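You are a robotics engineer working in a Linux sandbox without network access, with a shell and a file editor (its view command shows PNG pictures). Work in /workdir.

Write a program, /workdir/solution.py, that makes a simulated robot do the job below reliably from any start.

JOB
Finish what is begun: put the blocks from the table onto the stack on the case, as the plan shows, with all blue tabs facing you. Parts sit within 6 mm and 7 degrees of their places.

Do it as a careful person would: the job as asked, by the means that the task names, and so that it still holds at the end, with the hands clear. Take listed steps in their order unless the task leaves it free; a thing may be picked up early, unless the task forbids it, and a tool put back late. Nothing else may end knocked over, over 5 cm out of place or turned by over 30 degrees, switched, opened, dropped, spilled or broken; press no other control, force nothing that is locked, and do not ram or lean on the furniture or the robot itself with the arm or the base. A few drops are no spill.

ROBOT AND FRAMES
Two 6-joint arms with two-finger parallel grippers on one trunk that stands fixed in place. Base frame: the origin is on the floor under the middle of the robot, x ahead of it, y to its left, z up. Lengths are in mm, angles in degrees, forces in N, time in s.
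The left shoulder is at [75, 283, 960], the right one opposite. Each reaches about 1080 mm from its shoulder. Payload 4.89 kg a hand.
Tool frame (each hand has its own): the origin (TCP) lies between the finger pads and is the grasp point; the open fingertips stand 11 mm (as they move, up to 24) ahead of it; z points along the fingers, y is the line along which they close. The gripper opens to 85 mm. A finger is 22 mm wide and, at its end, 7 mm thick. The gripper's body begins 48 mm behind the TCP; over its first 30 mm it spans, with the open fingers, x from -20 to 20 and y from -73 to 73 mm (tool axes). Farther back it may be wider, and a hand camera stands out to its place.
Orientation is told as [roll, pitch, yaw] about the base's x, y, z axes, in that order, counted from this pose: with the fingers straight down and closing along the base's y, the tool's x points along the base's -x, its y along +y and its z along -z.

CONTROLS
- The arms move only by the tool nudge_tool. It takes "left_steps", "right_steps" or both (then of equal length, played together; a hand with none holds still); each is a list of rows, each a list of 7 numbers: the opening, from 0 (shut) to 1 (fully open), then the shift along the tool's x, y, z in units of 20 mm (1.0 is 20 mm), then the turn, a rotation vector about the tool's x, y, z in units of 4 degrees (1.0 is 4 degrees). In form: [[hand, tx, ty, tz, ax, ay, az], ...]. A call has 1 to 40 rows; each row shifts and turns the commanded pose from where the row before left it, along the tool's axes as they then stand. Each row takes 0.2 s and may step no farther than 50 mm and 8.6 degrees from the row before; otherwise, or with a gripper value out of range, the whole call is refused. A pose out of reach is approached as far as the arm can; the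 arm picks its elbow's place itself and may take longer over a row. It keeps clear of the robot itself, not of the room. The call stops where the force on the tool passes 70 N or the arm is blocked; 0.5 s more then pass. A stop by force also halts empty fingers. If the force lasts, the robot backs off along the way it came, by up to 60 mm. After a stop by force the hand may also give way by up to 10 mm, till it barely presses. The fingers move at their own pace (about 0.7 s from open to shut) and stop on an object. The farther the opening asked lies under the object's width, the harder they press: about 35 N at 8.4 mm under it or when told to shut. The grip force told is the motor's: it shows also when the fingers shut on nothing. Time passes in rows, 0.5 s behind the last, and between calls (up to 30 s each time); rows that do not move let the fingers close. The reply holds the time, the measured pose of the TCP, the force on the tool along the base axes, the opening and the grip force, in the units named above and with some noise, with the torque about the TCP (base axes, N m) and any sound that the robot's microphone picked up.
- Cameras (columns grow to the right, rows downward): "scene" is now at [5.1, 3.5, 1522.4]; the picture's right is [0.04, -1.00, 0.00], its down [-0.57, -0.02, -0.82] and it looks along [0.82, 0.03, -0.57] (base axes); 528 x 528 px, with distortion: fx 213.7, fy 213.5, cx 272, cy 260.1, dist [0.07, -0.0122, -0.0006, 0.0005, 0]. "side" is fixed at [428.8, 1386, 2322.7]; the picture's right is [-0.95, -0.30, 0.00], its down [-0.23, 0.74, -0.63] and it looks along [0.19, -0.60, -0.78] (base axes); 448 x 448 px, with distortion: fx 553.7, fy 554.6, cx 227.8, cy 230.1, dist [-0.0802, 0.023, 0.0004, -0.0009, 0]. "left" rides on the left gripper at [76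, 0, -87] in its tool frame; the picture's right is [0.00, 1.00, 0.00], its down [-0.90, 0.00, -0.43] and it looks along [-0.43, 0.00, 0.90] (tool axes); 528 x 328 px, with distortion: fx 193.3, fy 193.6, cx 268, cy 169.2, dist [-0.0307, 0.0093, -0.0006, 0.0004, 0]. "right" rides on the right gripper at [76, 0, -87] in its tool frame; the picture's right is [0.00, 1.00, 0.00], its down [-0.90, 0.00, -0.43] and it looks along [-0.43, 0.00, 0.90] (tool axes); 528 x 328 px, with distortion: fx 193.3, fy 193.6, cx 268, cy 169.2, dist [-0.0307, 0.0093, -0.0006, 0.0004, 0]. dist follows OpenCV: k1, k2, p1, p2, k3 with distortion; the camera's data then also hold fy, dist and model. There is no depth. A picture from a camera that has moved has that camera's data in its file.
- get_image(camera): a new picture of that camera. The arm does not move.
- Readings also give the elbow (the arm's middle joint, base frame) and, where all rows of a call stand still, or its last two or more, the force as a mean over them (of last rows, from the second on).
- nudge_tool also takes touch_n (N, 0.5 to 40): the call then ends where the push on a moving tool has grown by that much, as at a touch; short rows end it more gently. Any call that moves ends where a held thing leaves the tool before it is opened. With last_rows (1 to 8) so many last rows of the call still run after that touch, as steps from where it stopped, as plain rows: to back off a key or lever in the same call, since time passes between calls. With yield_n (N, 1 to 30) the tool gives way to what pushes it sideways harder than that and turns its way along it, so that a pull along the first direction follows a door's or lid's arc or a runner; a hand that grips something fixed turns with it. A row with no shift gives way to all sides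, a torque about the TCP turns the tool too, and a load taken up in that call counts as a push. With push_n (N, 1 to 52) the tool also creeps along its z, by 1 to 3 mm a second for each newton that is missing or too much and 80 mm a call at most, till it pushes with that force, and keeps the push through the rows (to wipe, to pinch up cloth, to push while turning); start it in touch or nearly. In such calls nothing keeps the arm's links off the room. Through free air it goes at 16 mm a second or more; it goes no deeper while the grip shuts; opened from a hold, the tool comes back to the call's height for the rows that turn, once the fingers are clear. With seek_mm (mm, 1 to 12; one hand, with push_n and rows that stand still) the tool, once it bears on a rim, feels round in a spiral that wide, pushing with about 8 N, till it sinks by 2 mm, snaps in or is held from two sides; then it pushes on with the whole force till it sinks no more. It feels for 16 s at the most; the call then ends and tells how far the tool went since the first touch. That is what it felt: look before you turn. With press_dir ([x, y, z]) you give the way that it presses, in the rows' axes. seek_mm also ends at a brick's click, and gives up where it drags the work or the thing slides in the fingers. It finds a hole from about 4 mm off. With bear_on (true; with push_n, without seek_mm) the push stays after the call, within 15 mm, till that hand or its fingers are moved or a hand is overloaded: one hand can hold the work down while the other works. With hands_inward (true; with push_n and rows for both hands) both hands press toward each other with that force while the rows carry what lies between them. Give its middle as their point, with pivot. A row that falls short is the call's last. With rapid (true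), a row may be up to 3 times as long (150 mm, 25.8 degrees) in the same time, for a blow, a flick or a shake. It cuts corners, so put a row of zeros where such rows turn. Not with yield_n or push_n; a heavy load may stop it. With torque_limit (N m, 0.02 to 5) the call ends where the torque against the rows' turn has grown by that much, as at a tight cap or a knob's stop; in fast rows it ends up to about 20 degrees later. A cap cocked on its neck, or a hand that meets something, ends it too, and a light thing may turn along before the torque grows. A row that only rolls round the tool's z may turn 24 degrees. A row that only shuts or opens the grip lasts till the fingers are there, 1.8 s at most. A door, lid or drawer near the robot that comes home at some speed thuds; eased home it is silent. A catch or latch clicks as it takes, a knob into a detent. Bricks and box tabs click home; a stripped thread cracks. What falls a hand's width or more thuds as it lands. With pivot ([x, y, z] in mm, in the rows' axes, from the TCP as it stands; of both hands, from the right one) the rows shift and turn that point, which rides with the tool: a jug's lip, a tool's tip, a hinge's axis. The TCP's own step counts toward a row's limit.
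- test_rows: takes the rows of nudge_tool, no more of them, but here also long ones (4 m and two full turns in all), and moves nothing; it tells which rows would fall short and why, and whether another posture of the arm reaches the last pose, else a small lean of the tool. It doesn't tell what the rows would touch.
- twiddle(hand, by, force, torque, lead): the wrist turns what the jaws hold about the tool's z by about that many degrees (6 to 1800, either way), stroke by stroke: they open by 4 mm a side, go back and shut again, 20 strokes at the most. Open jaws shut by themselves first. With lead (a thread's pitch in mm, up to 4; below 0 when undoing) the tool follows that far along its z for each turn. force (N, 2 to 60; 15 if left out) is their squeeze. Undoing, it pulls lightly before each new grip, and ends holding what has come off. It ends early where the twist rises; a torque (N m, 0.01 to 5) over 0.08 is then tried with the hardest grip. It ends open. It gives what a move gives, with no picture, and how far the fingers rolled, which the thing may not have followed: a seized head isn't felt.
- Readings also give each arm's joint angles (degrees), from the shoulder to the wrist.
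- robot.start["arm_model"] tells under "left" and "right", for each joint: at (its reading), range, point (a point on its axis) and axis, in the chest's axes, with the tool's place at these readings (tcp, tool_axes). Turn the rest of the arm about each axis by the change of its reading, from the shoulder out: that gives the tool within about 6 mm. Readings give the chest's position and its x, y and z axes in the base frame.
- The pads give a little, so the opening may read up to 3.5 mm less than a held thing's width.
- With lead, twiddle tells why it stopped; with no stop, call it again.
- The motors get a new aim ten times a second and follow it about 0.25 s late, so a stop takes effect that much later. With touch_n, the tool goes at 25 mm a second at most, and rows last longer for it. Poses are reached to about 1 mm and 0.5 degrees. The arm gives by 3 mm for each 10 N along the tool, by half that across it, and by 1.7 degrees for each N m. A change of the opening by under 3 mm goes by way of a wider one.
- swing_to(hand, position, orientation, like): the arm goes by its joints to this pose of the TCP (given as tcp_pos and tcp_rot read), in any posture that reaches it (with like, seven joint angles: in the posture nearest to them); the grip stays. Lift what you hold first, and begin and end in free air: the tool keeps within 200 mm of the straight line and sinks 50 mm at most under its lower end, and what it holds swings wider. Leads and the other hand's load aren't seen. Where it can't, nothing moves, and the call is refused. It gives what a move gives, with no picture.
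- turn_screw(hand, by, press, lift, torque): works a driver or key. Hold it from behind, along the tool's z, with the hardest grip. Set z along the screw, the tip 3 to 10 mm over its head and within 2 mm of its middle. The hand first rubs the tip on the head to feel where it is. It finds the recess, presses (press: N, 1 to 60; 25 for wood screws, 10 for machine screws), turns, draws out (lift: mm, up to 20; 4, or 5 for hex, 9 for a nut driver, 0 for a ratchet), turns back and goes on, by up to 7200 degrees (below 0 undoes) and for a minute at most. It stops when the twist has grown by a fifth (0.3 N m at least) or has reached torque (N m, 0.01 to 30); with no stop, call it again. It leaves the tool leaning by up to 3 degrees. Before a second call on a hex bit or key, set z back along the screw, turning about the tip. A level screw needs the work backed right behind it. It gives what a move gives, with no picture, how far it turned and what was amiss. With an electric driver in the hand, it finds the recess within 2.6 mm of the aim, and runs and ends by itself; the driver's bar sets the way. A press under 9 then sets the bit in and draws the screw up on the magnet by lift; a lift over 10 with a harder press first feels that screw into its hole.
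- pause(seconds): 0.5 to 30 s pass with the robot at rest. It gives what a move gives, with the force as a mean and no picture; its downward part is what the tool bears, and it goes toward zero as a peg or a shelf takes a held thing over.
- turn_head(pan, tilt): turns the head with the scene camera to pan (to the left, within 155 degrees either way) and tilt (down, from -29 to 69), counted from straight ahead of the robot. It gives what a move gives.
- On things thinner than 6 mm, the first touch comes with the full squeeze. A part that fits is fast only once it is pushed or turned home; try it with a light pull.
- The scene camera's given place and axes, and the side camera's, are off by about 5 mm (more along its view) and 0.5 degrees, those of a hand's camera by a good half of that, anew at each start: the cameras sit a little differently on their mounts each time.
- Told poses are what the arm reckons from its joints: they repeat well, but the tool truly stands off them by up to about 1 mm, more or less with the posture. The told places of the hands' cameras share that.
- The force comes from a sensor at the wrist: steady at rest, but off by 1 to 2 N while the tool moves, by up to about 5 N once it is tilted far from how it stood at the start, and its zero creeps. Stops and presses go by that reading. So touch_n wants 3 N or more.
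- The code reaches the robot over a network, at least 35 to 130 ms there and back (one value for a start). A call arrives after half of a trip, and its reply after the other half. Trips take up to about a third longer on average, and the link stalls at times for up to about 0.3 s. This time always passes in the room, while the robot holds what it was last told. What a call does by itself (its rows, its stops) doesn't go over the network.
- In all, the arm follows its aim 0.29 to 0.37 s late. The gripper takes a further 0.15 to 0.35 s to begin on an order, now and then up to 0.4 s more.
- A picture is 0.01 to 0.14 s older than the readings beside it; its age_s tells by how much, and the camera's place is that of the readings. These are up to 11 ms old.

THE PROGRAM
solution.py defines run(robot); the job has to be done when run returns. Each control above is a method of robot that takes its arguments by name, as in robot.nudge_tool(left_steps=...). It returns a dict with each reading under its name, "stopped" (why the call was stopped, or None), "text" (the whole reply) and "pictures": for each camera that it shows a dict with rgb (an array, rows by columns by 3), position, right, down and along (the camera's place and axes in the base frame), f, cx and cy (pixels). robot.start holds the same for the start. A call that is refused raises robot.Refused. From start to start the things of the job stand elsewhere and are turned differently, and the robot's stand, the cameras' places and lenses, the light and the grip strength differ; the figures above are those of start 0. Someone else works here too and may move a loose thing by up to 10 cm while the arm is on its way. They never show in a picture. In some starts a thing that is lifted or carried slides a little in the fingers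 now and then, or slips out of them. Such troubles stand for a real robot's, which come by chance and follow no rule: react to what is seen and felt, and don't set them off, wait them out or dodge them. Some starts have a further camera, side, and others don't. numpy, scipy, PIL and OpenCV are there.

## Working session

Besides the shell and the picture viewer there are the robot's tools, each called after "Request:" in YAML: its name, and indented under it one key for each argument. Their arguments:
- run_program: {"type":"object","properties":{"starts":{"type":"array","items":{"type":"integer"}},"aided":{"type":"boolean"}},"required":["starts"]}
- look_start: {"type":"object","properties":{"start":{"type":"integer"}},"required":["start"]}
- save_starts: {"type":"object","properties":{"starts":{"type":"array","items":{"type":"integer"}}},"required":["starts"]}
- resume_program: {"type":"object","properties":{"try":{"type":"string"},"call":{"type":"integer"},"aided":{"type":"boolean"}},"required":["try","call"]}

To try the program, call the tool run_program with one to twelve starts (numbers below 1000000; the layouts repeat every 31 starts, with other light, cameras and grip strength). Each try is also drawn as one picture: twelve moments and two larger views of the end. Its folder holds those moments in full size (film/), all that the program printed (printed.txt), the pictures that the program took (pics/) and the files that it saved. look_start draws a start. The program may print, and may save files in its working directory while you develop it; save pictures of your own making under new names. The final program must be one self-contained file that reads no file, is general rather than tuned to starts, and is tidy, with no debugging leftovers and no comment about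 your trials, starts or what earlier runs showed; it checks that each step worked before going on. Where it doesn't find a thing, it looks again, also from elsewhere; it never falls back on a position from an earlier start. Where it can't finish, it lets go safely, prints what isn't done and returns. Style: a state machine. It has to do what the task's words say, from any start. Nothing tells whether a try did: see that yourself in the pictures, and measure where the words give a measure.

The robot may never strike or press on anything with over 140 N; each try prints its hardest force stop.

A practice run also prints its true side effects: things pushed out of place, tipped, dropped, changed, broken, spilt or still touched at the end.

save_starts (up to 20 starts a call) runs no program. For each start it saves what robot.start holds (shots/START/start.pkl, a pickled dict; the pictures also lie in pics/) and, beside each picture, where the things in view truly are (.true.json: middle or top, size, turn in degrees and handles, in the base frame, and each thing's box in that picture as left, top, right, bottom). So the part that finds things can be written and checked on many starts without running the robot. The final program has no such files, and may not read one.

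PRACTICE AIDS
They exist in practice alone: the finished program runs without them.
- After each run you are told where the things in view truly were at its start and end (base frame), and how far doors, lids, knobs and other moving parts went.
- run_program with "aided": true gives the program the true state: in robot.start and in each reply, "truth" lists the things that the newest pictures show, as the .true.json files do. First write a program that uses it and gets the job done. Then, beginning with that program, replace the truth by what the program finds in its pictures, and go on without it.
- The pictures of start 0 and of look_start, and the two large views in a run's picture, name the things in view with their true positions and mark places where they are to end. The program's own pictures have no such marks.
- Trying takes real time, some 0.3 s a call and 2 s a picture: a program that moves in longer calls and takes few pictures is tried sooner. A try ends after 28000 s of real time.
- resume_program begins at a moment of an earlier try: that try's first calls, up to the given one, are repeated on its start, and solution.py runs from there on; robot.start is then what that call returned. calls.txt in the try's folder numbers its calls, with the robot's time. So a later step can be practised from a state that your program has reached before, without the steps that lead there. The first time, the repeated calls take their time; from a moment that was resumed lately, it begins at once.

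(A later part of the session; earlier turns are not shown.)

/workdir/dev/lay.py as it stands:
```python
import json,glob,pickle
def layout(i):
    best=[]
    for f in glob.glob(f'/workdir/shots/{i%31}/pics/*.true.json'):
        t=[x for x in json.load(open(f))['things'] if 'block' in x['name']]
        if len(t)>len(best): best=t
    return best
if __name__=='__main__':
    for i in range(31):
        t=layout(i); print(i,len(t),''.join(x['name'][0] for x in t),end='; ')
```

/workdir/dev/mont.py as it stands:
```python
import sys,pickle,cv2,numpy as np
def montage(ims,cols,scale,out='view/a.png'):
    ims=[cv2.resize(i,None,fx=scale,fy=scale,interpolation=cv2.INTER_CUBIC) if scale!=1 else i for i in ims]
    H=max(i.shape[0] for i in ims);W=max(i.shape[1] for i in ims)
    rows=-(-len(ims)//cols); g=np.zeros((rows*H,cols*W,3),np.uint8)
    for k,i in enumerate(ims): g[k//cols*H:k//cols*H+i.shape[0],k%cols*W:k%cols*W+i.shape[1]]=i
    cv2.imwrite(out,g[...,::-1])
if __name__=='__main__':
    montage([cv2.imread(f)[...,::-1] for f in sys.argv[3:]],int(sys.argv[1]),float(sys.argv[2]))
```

```bash
cd /workdir; cat dev/p2.py; cat dev/lib.py
```

```text
# ---------------------------------------------------------------- seeing

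# Ranges of hue (degrees) and saturation, and the least brightness.
PALETTE = {
    "red": (-3, 17, 0.6, 2, 0.15), "orange": (17, 31, 0.68, 2, 0.2),
    "yellow": (30, 56, 0.68, 2, 0.15), "green": (90, 138, 0.35, 2, 0.08),
    "teal": (144, 187, 0.35, 2, 0.1), "blue": (213, 250, 0.27, 2, 0.06),
    "purple": (255, 300, 0.32, 2, 0.1), "pink": (312, 359, 0.3, 0.85, 0.15),
    "white": (-200, 200, -1, 0.26, 0.28), "tab": (189, 213, 0.32, 2, 0.1),
    "wood": (17, 42, 0.28, 0.68, 0.3),
}

# The cubes' edges are rounded, so a dark groove runs between each two of them.
EDGE_RADIUS = 1.3
GROOVE_DEPTH = 0.7

# The change of colour from pixel to pixel that a faint edge has.
FAINT = 0.025

# By so many pixels an outline may seem swollen, through blur or dark gaps around it.
SWELLING = 0.8

# Points spread evenly over the unit square.
SCATTER = np.outer(np.arange(700), [0.7548777, 0.5698403]) % 1

# The rounded finger pads, as the boxes that give the same outline in the hand camera.
PAD_HALF = (9.75, 3.5, 18.5)
PAD_ASIDE = -1.4
PAD_INSET = 0.4


def finger_outlines(opening):
    """Corners of the convex parts of the fingers that the hand camera sees."""
    tip, inner = fingertip(opening), opening / 2
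    parts = [(11.5, [(inner, tip), (inner + 7.5, tip), (inner, tip - 40), (inner + 7.5, tip - 40)]),
             (10.5, [(inner + 7, tip - 9), (inner + 14, tip - 12), (inner + 16, tip - 42),
                     (inner + 2, tip - 42)]),
             (14.0, [(inner, tip - 41), (inner + 14, tip - 41), (21, -72), (8, -72)]),
             (13.5, [(inner + 8, tip - 41), (inner + 31, tip - 44), (inner + 34, tip - 52),
                     (70, -72), (20, -72)]),
             (19.5, [(0, -50), (24, -50), (24, -72), (0, -72)])]
    return [np.array([(x, side * y, z) for y, z in outline for x in (-half, half)])
            for half, outline in parts for side in (-1, 1)]


class View:
    """A picture of a hand camera, with the place it was taken from."""

    def __init__(self, picture, tool, opening, mount, gains):
        self.raw = cv2.GaussianBlur(np.asarray(picture["rgb"], np.float32) / 255, (0, 0), 0.6)
        self.focal = np.array([picture["f"], picture.get("fy", picture["f"])])
        self.centre = np.array([picture["cx"], picture["cy"]])
        self.lens = np.array(picture.get("dist", np.zeros(5)), float)
        self.tool, self.opening = tool, opening
        self.set_mount(mount)
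        self.set_gains(gains)

    def set_gains(self, gains):
        self.rgb = self.raw * np.float32(gains)
        hue, saturation, value = cv2.split(cv2.cvtColor(self.rgb, cv2.COLOR_RGB2HSV))
        # Shade makes colours deeper and warm ones redder; that is taken out.
        shade = 0.7 - value
        self.hsv = hue + 16 * shade * (hue < 70), saturation - 0.3 * shade, value
        self.shares = {}

    def set_mount(self, mount):
        self.pose = self.tool @ mount
        self.eye = self.pose[:3, 3]
        self.usable = np.ones(self.raw.shape[:2], np.float32)
        for outline in finger_outlines(self.opening):
            self.hide(apply(self.tool, outline))

    def hide(self, corners):
        """Leave the part of the picture that these points span out of account."""
        if ((corners - self.eye) @ self.pose[:3, 2]).min() > 10:
            hull = cv2.convexHull(self.project(corners).round().astype(np.int32))
            cv2.fillConvexPoly(self.usable, hull, 0)

    def project(self, points):
        local = (points - self.eye) @ self.pose[:3, :3]
        x, y = np.clip(local[:, :2] / np.maximum(local[:, 2:], 1e-3), -3, 3).T
        k1, k2, p1, p2, k3 = self.lens
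        r2 = np.minimum(x * x + y * y, 3.5)
        gain = 1 + r2 * (k1 + r2 * (k2 + r2 * k3))
        return np.c_[x * gain + 2 * p1 * x * y + p2 * (r2 + 2 * x * x),
                     y * gain + 2 * p2 * x * y + p1 * (r2 + 2 * y * y)] * self.focal + self.centre

    def flatten(self, pixels):
        """Pixels as points one unit ahead of an ideal camera."""
        bent = ((pixels - self.centre) / self.focal).reshape(-1, 1, 2)
        return cv2.undistortPoints(bent, np.eye(3), self.lens)[:, 0]

    def rays(self, flat):
        return unit(np.c_[flat, np.ones(len(flat))]) @ self.pose[:3, :3].T

    def share(self, colour):
        """For each pixel, from 0 to 1, how well it has this colour."""
        if colour not in self.shares:
            hue, saturation, value = self.hsv
            if colour == "finger":
                margins = [(0.45 - value) / 0.15]
            else:
                first, last, pale, vivid, dark = PALETTE[colour]
                off = np.abs((hue - (first + last) / 2 + 180) % 360 - 180)
                margins = [((last - first) / 2 - off) / 5, (saturation - pale) / 0.14,
                           (vivid - saturation) / 0.14, (value - dark) / 0.05]
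            self.shares[colour] = np.prod(np.clip(np.array(margins) + 0.5, 0, 1), 0, np.float32)
        return self.shares[colour]


def sample(image, pixels):
    """The image's values at these pixels; zero outside."""
    spots = pixels.reshape(len(pixels), -1, 2).astype(np.float32)
    values = cv2.remap(image, spots, None, cv2.INTER_LINEAR)
    return values.reshape(pixels.shape[:-1] + image.shape[2:])


# Points on edges as a picture should show them: each one's place, its outward direction,
# the same two in the picture, the pixels to a mm, its colour, whether that colour lies on
# both sides (crease) and whether it is a groove.
Edges = collections.namedtuple("Edges", "point across pixel normal scale tint crease groove")

# A pose, and how well the pictures bear it out (0 to 1).
Fit = collections.namedtuple("Fit", "pose merit")


def better(*fits):
    return max(fits, key=lambda fit: fit.merit)


def find_edges(view, edges, reach):
    """How many pixels outward of each point its edge lies, and how distinct it is (0 to 1)."""
    offsets = np.arange(-reach - 3, reach + 3.1, 0.5)
    line = edges.pixel[:, None] + offsets[:, None] * edges.normal[:, None]
    along = edges.normal[:, ::-1] * [1, -1] * np.maximum(edges.scale, 0.6)[:, None]
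    profile = np.mean([sample(view.rgb, line + t * along[:, None])
                       for t in (-1.6, -0.8, 0, 0.8, 1.6)], 0)

    # A mere darkening of the background may be a shadow, so it counts half.
    change = profile[:, 2:] - profile[:, :-2]
    shade = unit(np.roll(profile, 4, 1))[:, 1:-1] * ~edges.crease[:, None, None]
    slope = np.linalg.norm(change - 0.5 * shade * (shade * change).sum(2, keepdims=True), axis=2)
    light = np.linalg.norm(profile, axis=2)
    dip = np.minimum(np.roll(light, 4, 1), np.roll(light, -4, 1)) - light
    strength = np.where(edges.groove[:, None], np.maximum(dip[:, 1:-1], 0), slope)
    usable = sample(view.usable, line) > 0.99
    strength *= usable[:, 2:] & usable[:, :-2]

    own = np.zeros(line.shape[:2])
    for colour in set(edges.tint):
        own[edges.tint == colour] = sample(view.share(colour), line[edges.tint == colour])
    inside, outside = own[:, 2:-10], own[:, 10:-2]
    before, here, after = strength[:, 4:-6], strength[:, 5:-5], strength[:, 6:-4]
    distinct = (here ** 2 / (here ** 2 + FAINT ** 2) * ((here >= before) & (here > after))
                * (0.2 + 0.8 * inside) * (1 - 0.6 * np.abs(outside - edges.crease[:, None])))
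    best = (distinct * here ** 0.3 * np.exp(-(offsets[6:-6] / reach) ** 2)).argmax(1)
    before, here, after, distinct = (a[np.arange(len(best)), best]
                                     for a in (before, here, after, distinct))
    peak = 0.25 * (after - before) / np.maximum(2 * here - before - after, 1e-6)
    return np.clip(offsets[6 + best] + peak, -reach - 1, reach + 1), distinct


class Model:
    """Coloured boxes that move as one, with points along their edges."""

    def __init__(self, parts):
        """parts: (colour, boxes to take edges from, boxes that fill it, edge radius)."""
        self.solid, colours, rows, tints = Boxes(), [], [], []
        for colour, boxes, filling, radius in parts:
            self.solid += filling
            colours += [colour] * len(filling)
            rows += self.edge_points(boxes, filling, radius)
            tints += [colour] * (len(rows) - len(tints))
        self.edges, self.tints, self.colours = np.array(rows), np.array(tints), np.array(colours)

    @staticmethod
    def edge_points(boxes, filling, radius):
        """Rows of: a point on an edge's axis, its two faces' normals, its radius, 1 if a groove."""
        for middle, half, axes in zip(boxes.middle, boxes.half - radius, boxes.axes):
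            for k, a, b in itertools.product(range(3), (-1, 1), (-1, 1)):
                faces = np.array([a * axes[:, k - 1], b * axes[:, k - 2]])
                edge = middle + [half[k - 1], half[k - 2]] @ faces
                joined = filling.distance(edge + 3 * radius * faces) < 0.1 * radius
                if joined.all():
                    continue
                groove, count = joined.any(), max(1, round(half[k] / 2.2))
                if groove:
                    edge += (radius + np.where(joined, PLAY / 2, -GROOVE_DEPTH)) @ faces
                for t in (np.arange(count) - (count - 1) / 2) * 1.8 * half[k] / count:
                    yield np.r_[edge + t * axes[:, k], faces.ravel(), radius * ~groove, groove]

    @staticmethod
    def of(*placed):
        """The model of blocks, each given with its pose in the model's frame."""
        parts = []
        for block, pose in placed:
            parts += [("tab", block.ribs.at(pose), block.ribs.at(pose), 0.0),
                      (block.colour, block.body.at(pose), block.filling.at(pose), EDGE_RADIUS)]
        return Model(parts)

    def seen(self, view, pose, others, rays):
        """The colour that each ray meets ("" for none, "other" for other boxes), and how far."""
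        hit, depth = (self.solid.at(pose) + others).first_hit(view.eye, rays)
        return np.r_[self.colours, ["other"] * len(others), [""]][hit], depth

    def outline(self, view, pose, others):
        """The edges that a picture should show at this pose, or None."""
        point, radius = apply(pose, self.edges[:, :3]), self.edges[:, 9:10]
        one, two = self.edges[:, 3:6] @ pose[:3, :3].T, self.edges[:, 6:9] @ pose[:3, :3].T
        ray = unit(point - view.eye)
        facing = -np.c_[(ray * one).sum(1), (ray * two).sum(1)]
        crease = facing.min(1) > 0.03
        across = unit(np.cross(ray, np.cross(one, two)))
        across *= np.sign((across * (one + two)).sum(1, keepdims=True) + 1e-9)
        point += radius * np.where(crease[:, None], (one + two) / np.sqrt(2), across)
        pixel = view.project(point)
        normal = unit(view.project(point + np.cross(one, two)) - pixel)[:, ::-1] * [1, -1]
        scale = ((view.project(point + across) - pixel) * normal).sum(1)
        edges = Edges(point, across, pixel, normal * np.sign(scale)[:, None], np.abs(scale) + 1e-6,
                      self.tints, crease, self.edges[:, 10] > 0)
        shown = facing.max(1) > 0.05
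        for side in (-4, 0, 4):
            shown &= sample(view.usable, pixel + side * normal) > 0.99
        edges = Edges(*(a[shown] for a in edges))

        sight, beside = edges.point - view.eye, edges.across * (0.5 + 1.6 / edges.scale)[:, None]
        inner = self.seen(view, pose, others, unit(sight - beside))[0]
        outer = self.seen(view, pose, others, unit(sight + beside))[0]
        depth = self.seen(view, pose, others, unit(sight))[1]
        shown = ((inner == edges.tint) & (edges.crease == (outer == edges.tint))
                 & (depth > np.linalg.norm(sight, axis=1) - 2.5))
        return Edges(*(a[shown] for a in edges)) if shown.any() else None

    def match(self, view, pose, others, reach):
        """Find the edges in a picture, within so many pixels of where the pose puts them.

        Returns, for each point, the pixels it moves with each of the pose's six steps and
        with a swelling of the outline, the pixels it has to move, and how distinct it is."""
        edges = self.outline(view, pose, others)
        if edges is None:
            return np.zeros((0, 7)), np.zeros(0), np.zeros(0)
        push = edges.across @ pose[:3, :3] * edges.scale[:, None]
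        swing = np.radians(np.cross(apply(inv(pose), edges.point), push))
        return (np.c_[push, swing, ~edges.crease], *find_edges(view, edges, reach))

    def fit(self, views, pose, others, freedom, axes=np.eye(3), reaches=(9, 6, 4, 3, 2, 2)):
        """Move the pose until the edges lie on those of the pictures.

        freedom tells how far it may be expected to shift along the axes and turn about them.
        Returns the pose and the part of the edge points that then have an edge under them."""
        strain = np.kron(np.eye(2), pose[:3, :3].T @ axes) / freedom
        start, stiffness, support = pose, block_diag(strain @ strain.T, SWELLING ** -2), 0.0
        for reach in reaches:
            found = [self.match(view, pose, others, reach) for view in views]
            rates, shift, distinct = (np.concatenate(a) for a in zip(*found))
            if len(shift) < 15:
                return pose, 0.0
            step, gone = np.zeros(7), np.r_[to_step(inv(start) @ pose), 0]
            for spread in (1.0, 0.6, 0.35, 0.25, 0.25):
                weight = distinct / (1 + ((shift - rates @ step) / (spread * reach)) ** 2) ** 2
                weighted = rates.T * weight / reach
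                step = np.linalg.solve(weighted @ rates + stiffness,
                                       weighted @ shift - stiffness @ gone)
            pose = pose @ from_step(step[:6])
            support = np.mean(np.minimum(distinct / 0.3, 1) * np.exp(-(shift - rates @ step) ** 2))
        return pose, support

    def overlap(self, views, pose, others=Boxes()):
        """How well the colours in the pictures fill this pose's outline and no more (0 to 1)."""
        colours = sorted(set(self.colours))
        both, either = np.zeros(len(colours)), np.full(len(colours), 10.0)
        for view in views:
            corners = view.project(apply(pose, self.solid.points()))
            low, high = corners.min(0), corners.max(0)
            low, high = low - 0.12 * (high - low), high + 0.12 * (high - low)
            pixels = low + (high - low) * SCATTER
            pixels = pixels[sample(view.usable, pixels) > 0.99]
            if len(pixels):
                shown = self.seen(view, pose, others, view.rays(view.flatten(pixels)))[0]
                for i, colour in enumerate(colours):
                    share = sample(view.share(colour), pixels) * (shown != "other")
                    both[i] += share[shown == colour].sum()
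                    either[i] += np.maximum(share, shown == colour).sum()
        weight = np.where(np.array(colours) == "tab", 3, 1)
        return (weight @ both) / (weight @ either)

    def best_fit(self, views, poses, others, freedom, axes=np.eye(3), tries=6):
        """The best fit that the likeliest of these poses lead to."""
        if len(poses) > tries:
            poses = sorted(poses, key=lambda pose: -self.overlap(views, pose, others))[:tries]
        best = Fit(None, 0.0)
        for pose in poses:
            pose, support = self.fit(views, pose, others, freedom, axes)
            best = better(best, Fit(pose, np.sqrt(support * self.overlap(views, pose, others))))
        return best


def find_mount(views):
    """Where a camera sits on its hand, from the finger pads in its pictures."""
    inner, tip = views[0].opening / 2 + PAD_INSET, fingertip(views[0].opening) - PAD_INSET
    pads = Boxes([(PAD_ASIDE, side * (inner + PAD_HALF[1]), tip - PAD_HALF[2]) for side in (-1, 1)],
                 [PAD_HALF] * 2)
    model = Model([("finger", pads, pads, 0.0)])
    x, y, z = model.edges[:, :3].T
    outline = (z > tip - 1) | ((x < 0) & (np.abs(y) < inner + 1) & (z > tip - 35))
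    model.edges, model.tints = model.edges[outline], model.tints[outline]
    shifts = []
    for view in views:
        view.usable[:] = 1
        pose, support = model.fit([view], view.tool, Boxes(), [5, 5, 5, 0.01, 0.01, 0.01],
                                  reaches=(14, 8, 4, 2, 2))
        if support > 0.6:
            shifts.append((inv(view.tool) @ pose)[:3, 3])
    if not shifts:
        raise Trouble("a hand camera does not show its fingers")
    return shifted(inv(views[0].tool) @ views[0].pose, -np.median(shifts, axis=0))
import sys,time,glob,pickle,os
sys.path.insert(0,'/workdir/dev')
exec(''.join(open(f'/workdir/dev/{n}.py').read() for n in ('p1','p2','p2b','p3','p3b','p4','truth') if os.path.exists(f'/workdir/dev/{n}.py')))
from lay import layout
from mont import montage
np.set_printoptions(precision=2,suppress=True,linewidth=200)
def draw(view,items,scale=2,others=None):
    im=(np.clip(view.rgb,0,1)*255).astype(np.uint8).copy()
    im=cv2.resize(im,None,fx=scale,fy=scale,interpolation=cv2.INTER_CUBIC)
    u=cv2.resize(view.usable,None,fx=scale,fy=scale)
    cs,_=cv2.findContours((u<0.5).astype(np.uint8),cv2.RETR_LIST,cv2.CHAIN_APPROX_NONE); cv2.drawContours(im,cs,-1,(255,0,255),1)
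    for bx in items:
        P=bx.points().reshape(-1,8,3)
        for p in P:
            q=((view.project(p)+0.5)*scale-0.5)
            for i in range(8):
                for k in (1,2,4):
                    if i&k==0:
                        mid=(p[i]+p[i|k])/2; d=np.linalg.norm(mid-view.eye)
                        if bx.first_hit(view.eye,unit(mid-view.eye)[None])[1][0]>d-1:
                            cv2.line(im,tuple((q[i]*16).astype(int).tolist()),tuple((q[i|k]*16).astype(int).tolist()),(255,255,0),1,cv2.LINE_AA,4)
    return im
def load_runs(pat='runs/00[78]*/log.pkl'):
    out=[]
    for f in sorted(glob.glob(pat)):
        L=pickle.load(open(f,'rb'))
        for side in ('left','right'):
            m=find_mount([View(l['picture'],l['pose'],CAMERA_MOUNT,l['opening']) for l in L if l['tag']=='survey' and l['side']==side])
            for l in L:
                if l['side']==side: l['mount']=m; l['view']=View(l['picture'],l['pose'],m,l['opening']); l['run']=f[5:16]
        out.append(L)
    return out
def DBG(*a): pass
class Rb: start=pickle.load(open('/workdir/shots/0/start.pkl','rb'))
def make_arms():
    rd=dict(Rb.start); return [Arm(Rb,s,rd) for s in ('left','right')]
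def fresh_blocks(): return stacking_order([Block(*p) for p in PLAN])
BL=fresh_blocks()
def load_log(run):
    L=pickle.load(open(f'/workdir/runs/{run}/log.pkl','rb'))
    for i,l in enumerate(L):
        l['mount']=[k for k in L if k['side']==l['side']][-1]['mount']; l['i']=i; l['run']=run
    w=world_of([l for l in L if l['stack'] is not None][0])
    for side in ('left','right'):
        g=find_gains(w,[view_of(dict(l)) for l in L[:10] if l['side']==side])
        for l in L:
            if l['side']==side: l['gains']=g
    return L
def view_of(l):
    if 'view' not in l: l['view']=View(l['picture'],l['pose'],l['opening'],l['mount'],l.get('gains',1))
    return l['view']
def world_of(l,true=False,blocks=None):
    import copy
    w=World(make_arms()); w.blocks=[copy.copy(b) for b in blocks or BL]; w.stack=l['stack']; w.level=l['level']; w.board=Boxes(*l['board']); w.spots=l['spots']
    for b,(n,p,s) in zip(w.blocks,l['belief']):
        b.pose,b.stacked=p,s
        if n==l['load']: b.pose=l['pose']@inv(l['grasp'])
        if true and p is not None:
            mid=(b.corners.max(0)+b.corners.min(0))/2; c=apply(b.pose,mid)
            t=min([t for t in l['truth'] if 'block' in t['name']],key=lambda t:np.linalg.norm(t['centre']-c))
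            if np.linalg.norm(t['centre']-c)<25:
                R=turn('z',t['yaw'])@turn('x',t['tilt'] if abs(t['tilt']-90)>1.5 else 90); b.pose=frame(R,np.array(t['centre'])-R@mid)
    w.cur=next((b for b in w.blocks if b.name==l['block']),None)
    return w
def draw_match(view,model,pose,others,scale=4,reach=2,size=None):
    e=model.outline(view,pose,others); sh,di=find_edges(view,e,reach)
    im=cv2.resize((np.clip(view.rgb,0,1)**0.7*255).astype(np.uint8),None,fx=scale,fy=scale,interpolation=cv2.INTER_CUBIC)
    for p,n,s,d in zip(e.pixel,e.normal,sh,di):
        a=(p+.5)*scale-.5; b=(p+n*np.clip(s,-4,4)+.5)*scale-.5
        cv2.circle(im,tuple((a*16).astype(int).tolist()),24,(255,255,255),-1,cv2.LINE_AA,4)
        if d>.08: cv2.circle(im,tuple((b*16).astype(int).tolist()),int(12+24*d),(0,255,0),-1,cv2.LINE_AA,4)
    P=e.pixel; lo=np.maximum((P.min(0)-10)*scale,0).astype(int); hi=((P.max(0)+10)*scale).astype(int)
    return im[lo[1]:hi[1],lo[0]:hi[0]]
def show(ims,cols=3,name='a'):
    h=max(i.shape[0] for i in ims); w=max(i.shape[1] for i in ims)
    ims=[np.pad(i,((0,h-i.shape[0]),(0,w-i.shape[1]),(0,0))) for i in ims]; ims+=[ims[0]*0]*(-len(ims)%cols)
    cv2.imwrite(f'/workdir/view/{name}.png',np.vstack([np.hstack(ims[i:i+cols]) for i in range(0,len(ims),cols)])[...,::-1])
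```

```bash
cd /workdir; cat dev/p4.py
```

```text
# ---------------------------------------------------------------- the job

# Where the left hand looks from (pitch, x, y, z), mirrored for the right one, and how
# these places shift (x, y, z) each time that something has not been found.
VIEWPOINTS = [(0, 700, 480, 1100), (-42, 880, 420, 1100), (-42, 860, 130, 1100),
              (0, 780, 130, 1100), (-40, 640, 110, 1080)]
VIEW_SHIFTS = [(0, 0, 0), (120, 50, -20), (-60, -70, 30), (60, 140, -30), (100, -110, 20)]
PARKING = (0, 520, 520, 1080)

# How many troubles the job puts up with, and how often one block is handled at most.
MOST_TROUBLES = 14
MOST_MOVES = 9


def viewpoint(arm, pitch, x, y, z):
    return frame(turn("y", pitch) @ DOWN, (x, arm.sign * y, z))


class Job:
    """The state machine: each state does one step, checks it and returns the next state."""

    def __init__(self, robot):
        readings = dict(robot.start)
        self.failures = (Trouble, robot.Refused)
        self.arms = [Arm(robot, side, readings) for side in ("left", "right")]
        self.world = World(self.arms)
        self.views = {}
        self.move = None
        self.origin = None
        self.moves = collections.Counter()
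        self.refused = set()
        self.troubles = 0
        self.fruitless = 0

    def run(self):
        state = self.survey
        while state is not None:
            try:
                state = state()
            except self.failures as trouble:
                print(f"{state.__name__}: {trouble}")
                self.troubles += 1
                state = self.recover if self.troubles <= MOST_TROUBLES + 2 else self.give_up

    # States

    def survey(self):
        """Look over the table with both hands, from other places each time."""
        shift = VIEW_SHIFTS[self.fruitless % len(VIEW_SHIFTS)]
        self.fruitless += 1
        for arm in self.arms:
            self.views[arm] = self.look_from(arm, [viewpoint(arm, pitch, *np.add(place, shift))
                                                   for pitch, *place in VIEWPOINTS])
        return self.search if len(self.world.spots) else self.orient

    def orient(self):
        """Read the plan, and find the stack, the cameras' colour balance and the table."""
        world, views = self.world, sum(self.views.values(), [])
        blocks, world.board = read_plan(views)
        world.blocks = stacking_order(blocks)
        if not find_stack(world, views):
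            raise Trouble("the stack is not to be seen")
        for arm in self.arms:
            arm.gains = find_gains(world, self.views[arm])
            for view in self.views[arm]:
                view.set_gains(arm.gains)
        world.level = find_level(world, views)
        return self.search

    def search(self):
        """Find every block, and the free places on the table."""
        world, views = self.world, sum(self.views.values(), [])
        track_stack(world, views, STANDING)
        check_stack(world, views)
        if not world.standing():
            find_stack(world, views)
        for block in world.loose():
            block.pose = find_block(world, block, views)
        missing = [block.name for block in world.loose() if block.pose is None]
        if missing and self.fruitless < len(VIEW_SHIFTS):
            raise Trouble("not found: the " + "; the ".join(missing))
        feet = [block.foot() for block in world.loose() if block.pose is not None]
        if feet and not len(world.spots):
            world.level = np.median(feet)
        world.spots = find_spots(world, views)
        return self.choose

    def choose(self):
        """Decide on the next move: set a block right, lay one ready, or stack one."""
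        world = self.world
        if self.troubles > MOST_TROUBLES:
            return self.give_up
        found = [b for b in world.loose() if b.pose is not None]
        moves = itertools.chain(
            (world.straighten_move(b) for b in world.amiss() if self.moves[b] < MOST_MOVES - 4),
            (world.relay_move(b) for b in found
             if self.moves[b] < MOST_MOVES - 1 and not world.stack_move(b, b.pose)),
            (world.stack_move(b, b.pose) for b in found
             if self.moves[b] < MOST_MOVES and not world.before(b)))
        self.move = next(filter(None, moves), None)
        if self.move:
            return self.approach
        if not world.loose():
            return self.inspect
        return self.survey if self.fruitless < len(VIEW_SHIFTS) else self.give_up

    def approach(self):
        """Bring the hand before the block and see exactly how it lies."""
        block, arm, grasp, entry, _ = self.move
        planned = block.pose
        self.moves[block] += 1
        self.make_way(arm)
        arm.asked = grasp.opening
        arm.travel(planned @ entry @ frame(pos=(0, 0, -HOVER)), self.world.room())
        self.sight(arm, block)
        needed = not block.stacked or block in self.world.amiss()
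        return self.take if needed and near(block.pose, planned, 9, 6) else self.choose

    def take(self):
        """Close the fingers on the block."""
        block, arm, grasp, entry, _ = self.move
        tool = block.pose @ entry
        if (arm.line(tool @ frame(pos=(0, 0, 10 - HOVER)), 5, touch_n=6)
                or arm.line(tool, 4, touch_n=6) and not near(arm.pose, tool, 4.5, 3)):
            raise Trouble(f"the fingers met something on their way to the {block.name}")
        arm.grip(0)
        if not self.holding():
            arm.grip(grasp.opening)
            raise Trouble(f"the fingers missed the {block.name}")
        arm.load, arm.grasp = block, grasp.pose
        was_stacked, block.stacked = block.stacked, False
        return self.straighten if was_stacked else self.lift

    def lift(self):
        """Lift the block and see how it hangs."""
        self.origin = self.move.block.pose
        self.move.arm.shift(LIFT * UP, 9)
        self.measure()
        return self.if_well_held(self.carry) if self.move.target is None else self.lay

    def lay(self):
        """Lay the block down on the table."""
        world, (block, arm, grasp, _, target) = self.world, self.move
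        room = world.room(block)
        for _ in range(3):
            hold = arm.grasp
            if target is None or arm.clearance([target @ hold], room, grasp.opening) < 2:
                holds = [self.move._replace(grasp=grasp._replace(pose=hold))]
                move = world.lay_move(block, holds) or world.lay_move(block, holds, anyhow=True)
                if move is None:
                    print(f"lay: there is no place for the {block.name}")
                    return self.give_up
                target = move.target
            arm.travel(shifted(target @ hold, LIFT * UP), room)
            self.measure()
            if near(arm.grasp, hold, 4, 4):
                break
        tool = target @ arm.grasp
        arm.line(shifted(tool, (LIFT - 5) * UP))
        if not arm.line(shifted(tool, 6 * UP), 5, touch_n=5):
            arm.line(shifted(tool, -8 * UP), 1, touch_n=4)
        if self.holding() and arm.pose[2, 3] > tool[2, 3] + CUBE / 2:
            spot = apply(target, block.middle)[:2]
            world.spots = world.spots[np.linalg.norm(world.spots - spot, axis=1) > 100]
            raise Trouble(f"something lies where the {block.name} was to go")
        block.pose = target
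        self.let_go(arm, grasp.opening)
        self.sight(arm, block)
        self.fruitless = 0
        return self.survey if self.move.target is None else self.choose

    def carry(self):
        """Bring the block over its place, leaning back so that it hangs under its rib."""
        self.bring_over_place(LEANING)
        self.measure()
        return self.if_well_held(self.erect)

    def erect(self):
        """Stand the block up."""
        self.bring_over_place(frame())
        return self.lower

    def lower(self):
        """Lower the block past its neighbours' edges, feeling for the gap if it lands on one."""
        block, arm = self.move[:2]
        stages, dodged = self.world.way_down(block), 0.0
        for (top, aside), (bottom, _) in zip(stages, stages[1:]):
            self.align(top + 7, aside + dodged)
            for dodge in (0, 0.9, -0.9, 1.8, -1.8, 2.8, -2.8):
                if dodge:
                    arm.shift(5 * UP)
                    self.align(self.height(), aside + dodged + dodge)
                if not arm.shift((bottom + 7 - self.height()) * UP, 2.5, touch_n=4):
                    dodged += dodge
                    break
            else:
                if block in self.refused:
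                    self.world.crowding.update(self.world.beside(block))
                self.refused.add(block)
                raise Trouble(f"the {block.name} does not go into its place")
        self.align(4, stages[-1][1] + dodged / 2)
        return self.seat

    def straighten(self):
        """Raise a crooked block a little and bring it over its place."""
        self.move.arm.shift(2 * UP)
        self.align(2, self.world.way_down(self.move.block)[-1][1])
        return self.seat

    def seat(self):
        """Go down in small steps until the stack bears the block."""
        block, arm = self.move[:2]
        hanging = arm.rest(4)[2]
        arm.shift((1.0 - self.height()) * UP, 1.5)
        while arm.rest()[2] - hanging < 2 and self.holding():
            if self.height() < -6:
                raise Trouble(f"nothing bears the {block.name}")
            arm.shift(-0.7 * UP)
        return self.release

    def release(self):
        """Let go, back off and see that the block stands."""
        block, arm = self.move[:2]
        block.pose, block.stacked = arm.pose @ inv(arm.grasp), True
        self.world.crowding.discard(block)
        self.let_go(arm, 13)
        self.sight(arm, block)
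        self.fruitless = 0
        return self.choose

    def inspect(self):
        """Look at the whole stack from the front."""
        world = self.world
        x, y, _ = np.mean([block.centre() for block in world.blocks], 0)
        arm = self.arms[0 if y > 0 else 1]
        top = max(apply(block.pose, block.corners)[:, 2].max() for block in world.blocks)
        known = world.crooked()
        views = self.look_from(arm, [viewpoint(arm, -50, x - 130, arm.sign * y + aside, top + 30)
                                     for aside in (-90, 0, 90)])
        track_stack(world, views)
        check_stack(world, views)
        return self.choose if world.loose() or set(world.crooked()) - set(known) else self.finish

    def recover(self):
        """Get the hand clear; lay down what it still holds, or else look again."""
        if self.move is None:
            return self.survey if self.fruitless < len(VIEW_SHIFTS) else self.give_up
        block, arm = self.move[:2]
        if arm.load and self.holding():
            boxes = self.world.room(block).boxes
            for _ in range(5):
                skin = apply(arm.pose @ inv(arm.grasp), block.skin)
                if min(boxes.distance(skin).min(), skin[:, 2].min() - self.world.level - CUBE) < 16:
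                    arm.shift(25 * UP, 5, touch_n=10)
            self.move = self.move._replace(target=None)
            return self.lay
        if arm.load:
            print(f"the {block.name} has slipped out of the fingers")
            block.pose = None
        self.move = None
        self.let_go(arm, max(arm.asked, 13))
        return self.survey

    def give_up(self):
        """Set down what a hand still holds on whatever is under it."""
        for arm in (arm for arm in self.arms if arm.load):
            try:
                arm.shift((self.world.level - arm.pose[2, 3]) * UP, 3, touch_n=4)
                self.let_go(arm, self.move.grasp.opening)
            except self.failures as trouble:
                print(f"give_up: {trouble}")
        return self.finish

    def finish(self):
        """Take the hands away and tell what is not done."""
        for arm in self.arms:
            try:
                self.make_way(arm)
            except self.failures as trouble:
                print(f"finish: {trouble}")
        undone = ([f"the {block.name} is not on the stack" for block in self.world.loose()]
                  + [f"the {block.name} stands crooked" for block in self.world.crooked()]
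                  + ["the plan was not read"] * (not self.world.blocks))
        print("Not done: " + "; ".join(undone) if undone else "The stack stands as the plan shows.")

    # Steps that the states share

    def make_way(self, arm):
        """Park the other arm."""
        for other in self.arms:
            if other is not arm and not near(other.pose, viewpoint(other, *PARKING), 10, 4):
                other.travel(viewpoint(other, *PARKING), self.world.room())

    def look_from(self, arm, poses):
        """Pictures from those of the poses that the open hand can get to."""
        self.make_way(arm)
        arm.asked, room, views = FULL_OPEN, self.world.room(), []
        for pose in poses:
            if arm.clearance([pose], room, FULL_OPEN) > 20:
                arm.travel(pose, room)
                views.append(arm.look())
        if views and arm.mount is CAMERA_MOUNT:
            arm.mount = find_mount(views)
            for view in views:
                view.set_mount(arm.mount)
        return views

    def sight(self, arm, block):
        """Measure the block that is before the empty hand."""
        world, views = self.world, [arm.look()]
        if block.stacked:
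            block.stacked = False
            track_stack(world, views)
            block.stacked = True
            check_stack(world, views, [block])
        else:
            poses = [shifted(block.pose, (x, y, 0)) for x in (0, -8, 8) for y in (0, -8, 8)]
            pose, merit = refit(world, block, views, poses)
            DBG('sight', block.colour, pose is not None and to_step(inv(block.pose) @ pose), round(merit, 2))
            block.pose = pose if merit > GOOD else None
        if block.pose is None:
            raise Trouble(f"the {block.name} is not where it was")

    def holding(self):
        arm = self.move.arm
        arm.rest(2)
        return abs(arm.opening - self.move.grasp.width) < 0.1 * self.move.grasp.width + 2.2

    def measure(self):
        """See how the block sits in the fingers, and return the picture."""
        block, arm = self.move[:2]
        if not self.holding():
            raise Trouble(f"the {block.name} is no longer held")
        view = arm.look()
        block.pose = find_hold(self.world, arm, view)
        arm.grasp = inv(block.pose) @ view.tool
        return view

    def if_well_held(self, state):
        """Go on to this state, unless the block has slid so far that it has to be taken anew."""
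        if near(self.move.arm.grasp, self.move.grasp.pose, 5, 10):
            return state
        print(f"the {self.move.block.name} has slid in the fingers")
        self.move = self.move._replace(target=self.origin)
        return self.lay

    def bring_over_place(self, lean):
        world, (block, arm) = self.world, self.move[:2]
        height, aside = world.way_down(block)[0]
        arm.travel(world.place(block, height + 20, aside) @ lean @ arm.grasp, world.room(block))

    def height(self):
        """How far the held block is above its place."""
        block, arm = self.move[:2]
        return (arm.pose @ inv(arm.grasp))[2, 3] - self.world.place(block)[2, 3]

    def align(self, height, aside):
        """Measure the held block and the stack in one picture, and bring it over its place."""
        block, arm = self.move[:2]
        if not track_stack(self.world, [self.measure()]):
            raise Trouble("the stack is not where it was")
        arm.settle(self.world.place(block, height, aside) @ arm.grasp)

    def let_go(self, arm, opening):
        """Open the hand and draw it back from what it held."""
        room = self.world.room(arm.load)
        arm.grip(opening)
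        arm.load = None
        goal = arm.pose @ frame(pos=(0, 0, -BACK_OFF))
        if arm.clearance([goal], room, opening) < 0 or arm.line(goal, 9):
            raise Trouble(f"the {arm.side} hand cannot draw back")


def run(robot):
    Job(robot).run()
```

```bash
cd /workdir; cat dev/p3.py; cat dev/harness.py
```

```text
# ---------------------------------------------------------------- planning

# A block is set right if it is farther from its place than this (mm, degrees).
CROOKED = (4.8, 5.5)

# How a block leans on its way to the stack.
LEANING = frame(turn("x", -40))

# A way to hold a block: the tool's pose in the block's frame, the width between the
# fingers, the opening to come with, and the point that they close on.
Grasp = collections.namedtuple("Grasp", "pose width opening point")

# One handling of a block: the tool takes it at the pose "entry" (in the block's frame)
# and lays it down at "target", or stacks it if that is None.
Move = collections.namedtuple("Move", "block arm grasp entry target")


def tab_grasps():
    """On the rib that ends up level, so that the pads bear the weight; the camera either side."""
    point = np.array([3.0, RIB_OUT - RIB_THICK / 2, CUBE / 2])
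    return [Grasp(frame(turn("z", flip) @ DOWN, point + fingertip(RIB_THICK) * UP),
                  RIB_THICK, 18.0, point) for flip in (0, 180)]


def free_faces(block):
    """Each cube and direction in which fingers can close on that cube alone."""
    for cube, across in itertools.product(block.cubes, np.r_[np.eye(3), -np.eye(3)]):
        beside = np.linalg.norm(np.abs(block.cubes - cube) - PITCH * np.abs(across), axis=1)
        if beside.min() > 1 and (cube.any() or not across[2]):
            yield cube, across


def cube_grasps(block):
    """On the middle of a cube, from all round."""
    grasps, angles = [], np.radians(range(0, 360, 10))
    for (cube, across), angle in itertools.product(free_faces(block), angles):
        ahead = np.cos(angle) * np.roll(across, 1) + np.sin(angle) * np.roll(across, 2)
        rot = np.c_[np.cross(across, ahead), across, ahead]
        grasps.append(Grasp(frame(rot, cube - (fingertip(CUBE) - 6) * ahead), CUBE, 62.0, cube))
    return grasps


def high_grasps(block):
    """Leaning holds on the upper part of a block that lies tab up: on a cube's rim or a rib."""
    sites = [(cube + (CUBE / 2 - 17) * UP, across, CUBE, 64.0)
             for cube, across in free_faces(block) if not across[2]]
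    sites += [([4, RIB_OUT - RIB_THICK / 2, CUBE / 2 + 2], way * np.eye(3)[1], RIB_THICK, 24.0)
              for way in (1, -1)]
    sites += [([RIB_THICK / 2 - RIB_OUT, -4, CUBE / 2 + 2], way * np.eye(3)[0], RIB_THICK, 24.0)
              for way in (1, -1)]
    grasps, leans = [], np.radians(range(-45, 50, 5))
    for (point, across, width, opening), lean in itertools.product(sites, leans):
        ahead = np.sin(lean) * np.cross(across, UP) - np.cos(lean) * UP
        pos = point + FINGER_WIDTH / 2 * abs(np.sin(lean)) * UP - fingertip(width) * ahead
        grasps.append(Grasp(frame(np.c_[np.cross(across, ahead), across, ahead], pos),
                            width, opening, np.array(point)))
    return grasps


def suits(block, grasp, rest):
    """Whether the hand stays above the table when it holds a block that rests so."""
    tool, balls = block.lying(rest, (0, 0), 0) @ grasp.pose, hand_balls(grasp.opening)
    return tool[2, 2] < -0.4 and (apply(tool, balls[:, :3])[:, 2] - balls[:, 3]).min() > 4


@functools.lru_cache
def turnings(block):
    """The rests from which a block can be turned tab up, those with the fewest turns first.

    Each comes with the grasps that take the block on to an earlier one."""
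    found, left = [(block.steady[0], [])], block.steady[1:]
    for _ in range(3):
        onward = [g for g in cube_grasps(block) if any(suits(block, g, r) for r, _ in found)]
        ways = [(rest, [g for g in onward if suits(block, g, rest)]) for rest in left]
        found += [(rest, grasps) for rest, grasps in ways if grasps]
        left = [rest for rest, grasps in ways if not grasps]
    return found


def stacking_order(blocks):
    """The blocks from below and from the middle outward, each after all that it rests on."""
    middle, order, taken = np.mean([b.column for b in blocks]), [], set()
    while len(order) < len(blocks):
        ready = [b for b in blocks if b not in order
                 and all(r == 0 or (c, r - 1) in taken.union(b.cells) for c, r in b.cells)]
        if not ready:
            raise Trouble("the plan as read cannot be stacked")
        order.append(min(ready, key=lambda b: (b.bottom, abs(b.column - middle))))
        taken.update(order[-1].cells)
    return order


class World:
    """What has been seen so far, and the plans that follow from it."""

    def __init__(self, arms):
        self.arms = arms
        self.blocks = []
        self.stack = None
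        self.level = None
        self.board = Boxes()
        self.spots = np.zeros((0, 2))
        self.crowding = set()

    def loose(self):
        return [b for b in self.blocks if not b.stacked]

    def standing(self):
        return [b for b in self.blocks if b.stacked]

    def crooked(self):
        return [b for b in self.standing() if not near(
            b.pose @ frame(pos=b.middle), self.place(b) @ frame(pos=b.middle), *CROOKED)]

    def amiss(self):
        """The standing blocks that have to be set again: crooked, or too close for another."""
        return [b for b in self.standing() if b in self.crowding or b in self.crooked()]

    def beside(self, block):
        return [b for b in self.standing()
                if any((c + side, r) in b.cells for c, r in block.cells for side in (-1, 1))]

    def case_top(self):
        return self.stack[2, 3] - CUBE / 2

    def surface(self, spot):
        """The height of what lies under this spot: the case or the table."""
        on_case = self.case().distance(np.array([[*spot[:2], self.case_top()]]))[0] < 1
        return self.case_top() if on_case else self.level

    def case(self):
        """The case under the stack, and its handle."""
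        middle = max(c for b in self.blocks for c, _ in b.cells) * PITCH / 2
        half = (self.case_top() - self.level) / 2
        return Boxes([[middle, -CUBE / 2 - half, 0], [middle, -CUBE / 2 - half, 95]],
                     [[190, half, 96], [70, half / 2, 15]]).at(self.stack)

    def room(self, *without):
        if self.stack is None:
            return Room(boxes=self.board)
        boxes = self.board + self.case()
        for block in self.blocks:
            if block.pose is not None and block not in without:
                boxes += block.solid.at(block.pose)
        return Room(self.level, boxes)

    def move_stack(self, stack):
        for block in self.standing():
            block.pose = stack @ inv(self.stack) @ block.pose
        self.stack = stack

    def before(self, block):
        """The loose blocks that have to be stacked before this one."""
        return [b for b in self.blocks[:self.blocks.index(block)] if not b.stacked]

    def spread(self, block):
        """How far aside to set a block, to leave room for those that go in between two others."""
        gaps, taken = [], set()
        for other in self.blocks:
            if block.tab in taken:
                gaps += [c for c, r in other.cells
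                         if r == other.bottom and {(c - 1, r), (c + 1, r)} <= taken]
            taken.update(other.cells)
        return 1.3 * np.sign(block.column - np.mean(gaps)) if gaps else 0.0

    def way_down(self, block):
        """The stages of a block's way into its place, each as (height, shift to the side).

        At each height the block comes to the top edge of a neighbour, and at zero to rest."""
        edges = []
        for (c, r), other in itertools.product(block.cells, self.standing()):
            places = apply(inv(self.stack) @ other.pose, other.cubes)[:, 0]
            edges += [((r2 - r + 1) * PITCH, c - c2, x - c2 * PITCH)
                      for (c2, r2), x in zip(other.cells, places) if abs(c2 - c) == 1 and r2 >= r
                      and (c2, r2 + 1) not in other.cells and (c, r - 1) not in block.cells]
        want, stages = self.spread(block), []
        low, high = want - 4, want + 4
        for height in sorted({edge[0] for edge in edges}, reverse=True):
            low = max([low] + [x - PLAY for h, side, x in edges if h == height and side > 0])
            high = min([high] + [x + PLAY for h, side, x in edges if h == height and side < 0])
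            lean = sum({side for h, side, _ in edges if h == height})
            stages.append((height, (low + high) / 2 + lean * abs(high - low) / 4))
        return stages + [(0.0, np.clip(want, low - PLAY / 2, high + PLAY / 2))]

    def place(self, block, height=0.0, aside=0.0):
        return self.stack @ block.slot @ frame(pos=(aside, height, 0))

    def reaches_place(self, block, arm, grasp):
        tool = self.place(block) @ grasp.pose
        poses = [tool, shifted(tool, 110 * UP), shifted(tool, -BACK_OFF * tool[:3, 2]),
                 self.place(block, 110) @ LEANING @ grasp.pose]
        return arm.clearance(poses, self.room(*self.blocks), grasp.opening) > 4

    def stack_move(self, block, pose):
        """The move that takes a block lying at this pose to the stack when its turn has come."""
        if pose[2, 2] < 0.9 or self.in_the_way(block, pose):
            return None
        room, options = self.room(block), []
        for other in self.before(block):
            room.boxes += other.solid.at(self.place(other))
        inward = np.mean([b.column for b in self.blocks]) - block.tab[0]
        for arm, grasp in itertools.product(self.arms, tab_grasps()):
            tool = pose @ grasp.pose
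            gap = arm.clearance([tool, shifted(tool, LIFT * UP)], room, grasp.opening)
            if gap > 7 and self.reaches_place(block, arm, grasp):
                sees_stack = grasp.pose[0, 0] * inward > 0
                away = np.linalg.norm(tool[:3, 3] - arm.model.base)
                cost = away - 5 * min(gap, 20) - 40 * sees_stack
                entry = shifted(grasp.pose, -TIP_MARGIN * UP)
                options.append((cost, len(options), Move(block, arm, grasp, entry, None)))
        return min(options)[2] if options else None

    def straighten_move(self, block):
        """The move that takes a block by its tab where it stands in the stack."""
        arms = sorted(self.arms, key=lambda arm: -arm.sign * block.pose[1, 3])
        for arm, grasp in itertools.product(arms, tab_grasps()):
            if (arm.clearance([block.pose @ grasp.pose], self.room(block), grasp.opening) > -1
                    and self.reaches_place(block, arm, grasp)):
                return Move(block, arm, grasp, shifted(grasp.pose, TIP_MARGIN * UP), None)
        return None

    def in_the_way(self, block, pose):
        """Whether a block lying here hinders the stacking of those before it."""
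        room = Room(boxes=block.solid.at(pose))
        for other in self.before(block):
            place, grasp = self.place(other), tab_grasps()[0]
            gaps = [arm.clearance([place @ grasp.pose], room, grasp.opening) for arm in self.arms]
            gaps.append(room.boxes.distance(apply(place, other.skin)).min())
            if any(-np.inf < gap < 12 for gap in gaps):
                return True
        return False

    def holds(self, block, pose, grasps, skews=(0,)):
        """The ways to take a block lying at this pose with one of these grasps, the best first.

        The hand may come a little askew, since the block turns as the fingers close."""
        room, own, options = self.room(block), Room(boxes=block.solid.at(pose)), []
        for grasp, skew in itertools.product(grasps, skews):
            pivot = frame(pos=apply(pose, grasp.point))
            tool = pivot @ frame(turn("z", skew)) @ inv(pivot) @ pose @ grasp.pose
            if tool[2, 2] > -0.3:
                continue
            poses = [shifted(tool, -back * tool[:3, 2]) for back in (0, HOVER / 2, HOVER)]
            for arm in self.arms:
                gap = arm.clearance(poses + [shifted(tool, LIFT * UP)], room, grasp.opening)
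                if gap > 4 and arm.clearance(poses, own, grasp.opening) > 1.5:
                    cost = (60 * tool[2, 2] + abs(skew) - 2 * min(gap, 12)
                            + 0.2 * np.linalg.norm(grasp.point - block.middle)
                            + 0.02 * np.linalg.norm(tool[:3, 3] - arm.model.base)
                            + 0.03 * abs(arm.model.joints(tool)[5]))
                    move = Move(block, arm, grasp, inv(pose) @ tool, None)
                    options.append((cost, len(options), move))
        return [option[2] for option in sorted(options)]

    def free_poses(self, move, rest):
        """Free poses on the table, resting so, at which this hold can leave its block."""
        block, arm, grasp = move[:3]
        room, here = self.room(block), block.centre()[:2]
        free = room.boxes.distance(np.c_[self.spots, np.full(len(self.spots), self.level + CUBE)])
        away = {a: np.linalg.norm(self.spots - a.model.base[:2], axis=1) for a in self.arms}
        cost = np.linalg.norm(self.spots - here, axis=1) - 3 * np.minimum(free, 110)
        usable = (free > 70) & (away[arm] < 980) & (np.minimum(*away.values()) < 830)
        rots = [turn("z", yaw) @ rest for yaw in range(0, 360, 30)]
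        for spot in self.spots[usable][np.argsort(cost[usable])][:40]:
            poses = [block.lying(rot, spot, self.level) for rot in rots]
            for pose in sorted(poses, key=lambda p: apart(p, block.pose)[1]):
                tool = pose @ grasp.pose
                ways = [tool, shifted(tool, LIFT * UP), shifted(tool, -HOVER * tool[:3, 2])]
                if (room.boxes.distance(apply(pose, block.skin)).min() > 25
                        and arm.clearance(ways, Room(boxes=room.boxes), grasp.opening) > 15
                        and arm.clearance(ways, room, grasp.opening) > 3):
                    yield pose

    def lay_move(self, block, holds, anyhow=False):
        """The move with one of these holds that leaves the block readiest for the stack.

        anyhow: the block may be left where it cannot be taken on from."""
        for rest, onward in turnings(block):
            for move in [move for move in holds if suits(block, move.grasp, rest)][:20]:
                for pose in itertools.islice(self.free_poses(move, rest), 80):
                    if anyhow or (self.holds(block, pose, onward) if onward
                                  else self.stack_move(block, pose)):
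                        return move._replace(target=pose)
        return None

    def relay_move(self, block):
        """A move that lays a block down better than it lies."""
        holds = self.holds(block, block.pose, cube_grasps(block))
        grasps = high_grasps(block) if block.pose[2, 2] > 0.6 else cube_grasps(block)
        for skews in ((0, -8, 8), (-16, 16), (-24, 24)):
            holds += self.holds(block, block.pose, grasps, skews)
        return self.lay_move(block, holds)

import pickle,traceback,sys,copy,time
np.set_printoptions(precision=1,suppress=True,linewidth=200)
LOG=[]; OUT=[]; FORCE=False; REGRASP=False
def DBG(*a): OUT.append('    '+' '.join(str(x) for x in a).replace('array','').replace('np.float64',''))
def print(*a):
    OUT.append('!! '+' '.join(map(str,a))); sys.stdout.write(' '.join(map(str,a))[:110]+'\n')
class Spy:
    def __init__(s,robot): s.r=robot; s.start=robot.start; s.Refused=robot.Refused; s.job=None; s.state=''
    def nudge_tool(s,**k):
        key='left_steps' if 'left_steps' in k else 'right_steps'
        if FORCE and s.state=='carry' and s.job.world.blocks.index(s.job.move.block)==s.drop[0] and len(k[key])>5:
            n=max(1,int(len(k[key])*s.drop[1])); DBG('FORCED DROP',s.drop); s.drop=(-1,0)
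            s.r.nudge_tool(**{key:k[key][:n]}); r=s.r.nudge_tool(**{key:[[.4]+[0]*6]*6+[[0]*7]*4}); r['stopped']='dropped'; return r
        r=s.r.nudge_tool(**k); side='left' if 'left_steps' in k else 'right'
        h=[l for l in r['text'].split('\n') if 'heard' in l]
        if r['stopped'] or h or s.state in ('seat','take') and len(k[side+'_steps'])>2: DBG('nudge',r['t'],r[side+'_tcp_pos'],r[side+'_contact_force'],r[side+'_opening'],r['stopped'] or '',h or '')
        return r
    def get_image(s,camera):
        r=s.r.get_image(camera=camera); a=s.job.arms[camera=='right']; w=s.job.world; m=s.job.move
        LOG.append(dict(picture=r['pictures'][camera],pose=a.pose,opening=a.opening,side=camera,tag=s.state,truth=r.get('truth'),mount=a.mount,grasp=a.grasp,load=a.load and a.load.name,
            block=m and m.block.name,belief=[(b.name,b.pose,b.stacked) for b in w.blocks],stack=w.stack,level=w.level,board=(w.board.middle,w.board.half,w.board.axes),spots=w.spots))
        if m and m.block.pose is not None and r.get('truth'):
            b=m.block; P=a.pose@inv(a.grasp) if a.load else b.pose; c=apply(P,(b.corners.max(0)+b.corners.min(0))/2)
            t=min([t for t in r['truth'] if 'centre' in t],key=lambda t:np.linalg.norm(t['centre']-c))
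            DBG('pic',len(LOG)-1,'truth-belief',t['centre']-c,t.get('yaw'),t.get('tilt'))
        else: DBG('pic',len(LOG)-1)
        return r
def run(robot):
    spy=Spy(robot); job=spy.job=Job(spy)
    rng=np.random.default_rng(int(np.sum(robot.start.get('pictures',{}).get('left',{}).get('rgb',0)))); spy.drop=(rng.integers(3,10),rng.uniform(.15,1)); spy.fake=rng.integers(1,40)
    for n in 'survey choose approach take lift lay carry erect lower straighten seat release inspect recover give_up finish'.split():
        def wrap(f,n=n):
            def g():
                spy.state=n; m=job.move
                if FORCE and n=='choose':
                    spy.fake-=1; w=job.world
                    if spy.fake==0 and w.loose() and w.loose()[0].pose is not None:
                        b=w.loose()[0]
                        for _ in range(50):
                            p=shifted(b.pose@frame(turn('z',rng.uniform(-30,30))),[*rng.uniform(-70,70,2),0])
                            if w.stack_move(b,p): DBG('FORCED MOVE',apart(p,b.pose)); b.pose=p; break
                OUT.append(f"{n} t={job.arms[0].readings['t']} "+(f"{m.block.colour} {m.arm.side} {m.grasp.opening}" if m else '')); return f()
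            g.__name__=n; return g
        setattr(job,n,wrap(getattr(job,n)))
    if REGRASP:
        seen=set(); well=job.if_well_held
        def poorly(state):
            if state.__name__=='erect' and job.move.block not in seen:
                seen.add(job.move.block); job.move=job.move._replace(target=job.origin); return job.lay
            return well(state)
        job.if_well_held=poorly
    try: job.run()
    except Exception: OUT.append(traceback.format_exc()); print('CRASH')
    finally:
        open('out.txt','w').write('\n'.join(OUT)+'\n'); pickle.dump(LOG,open('log.pkl','wb'))
```

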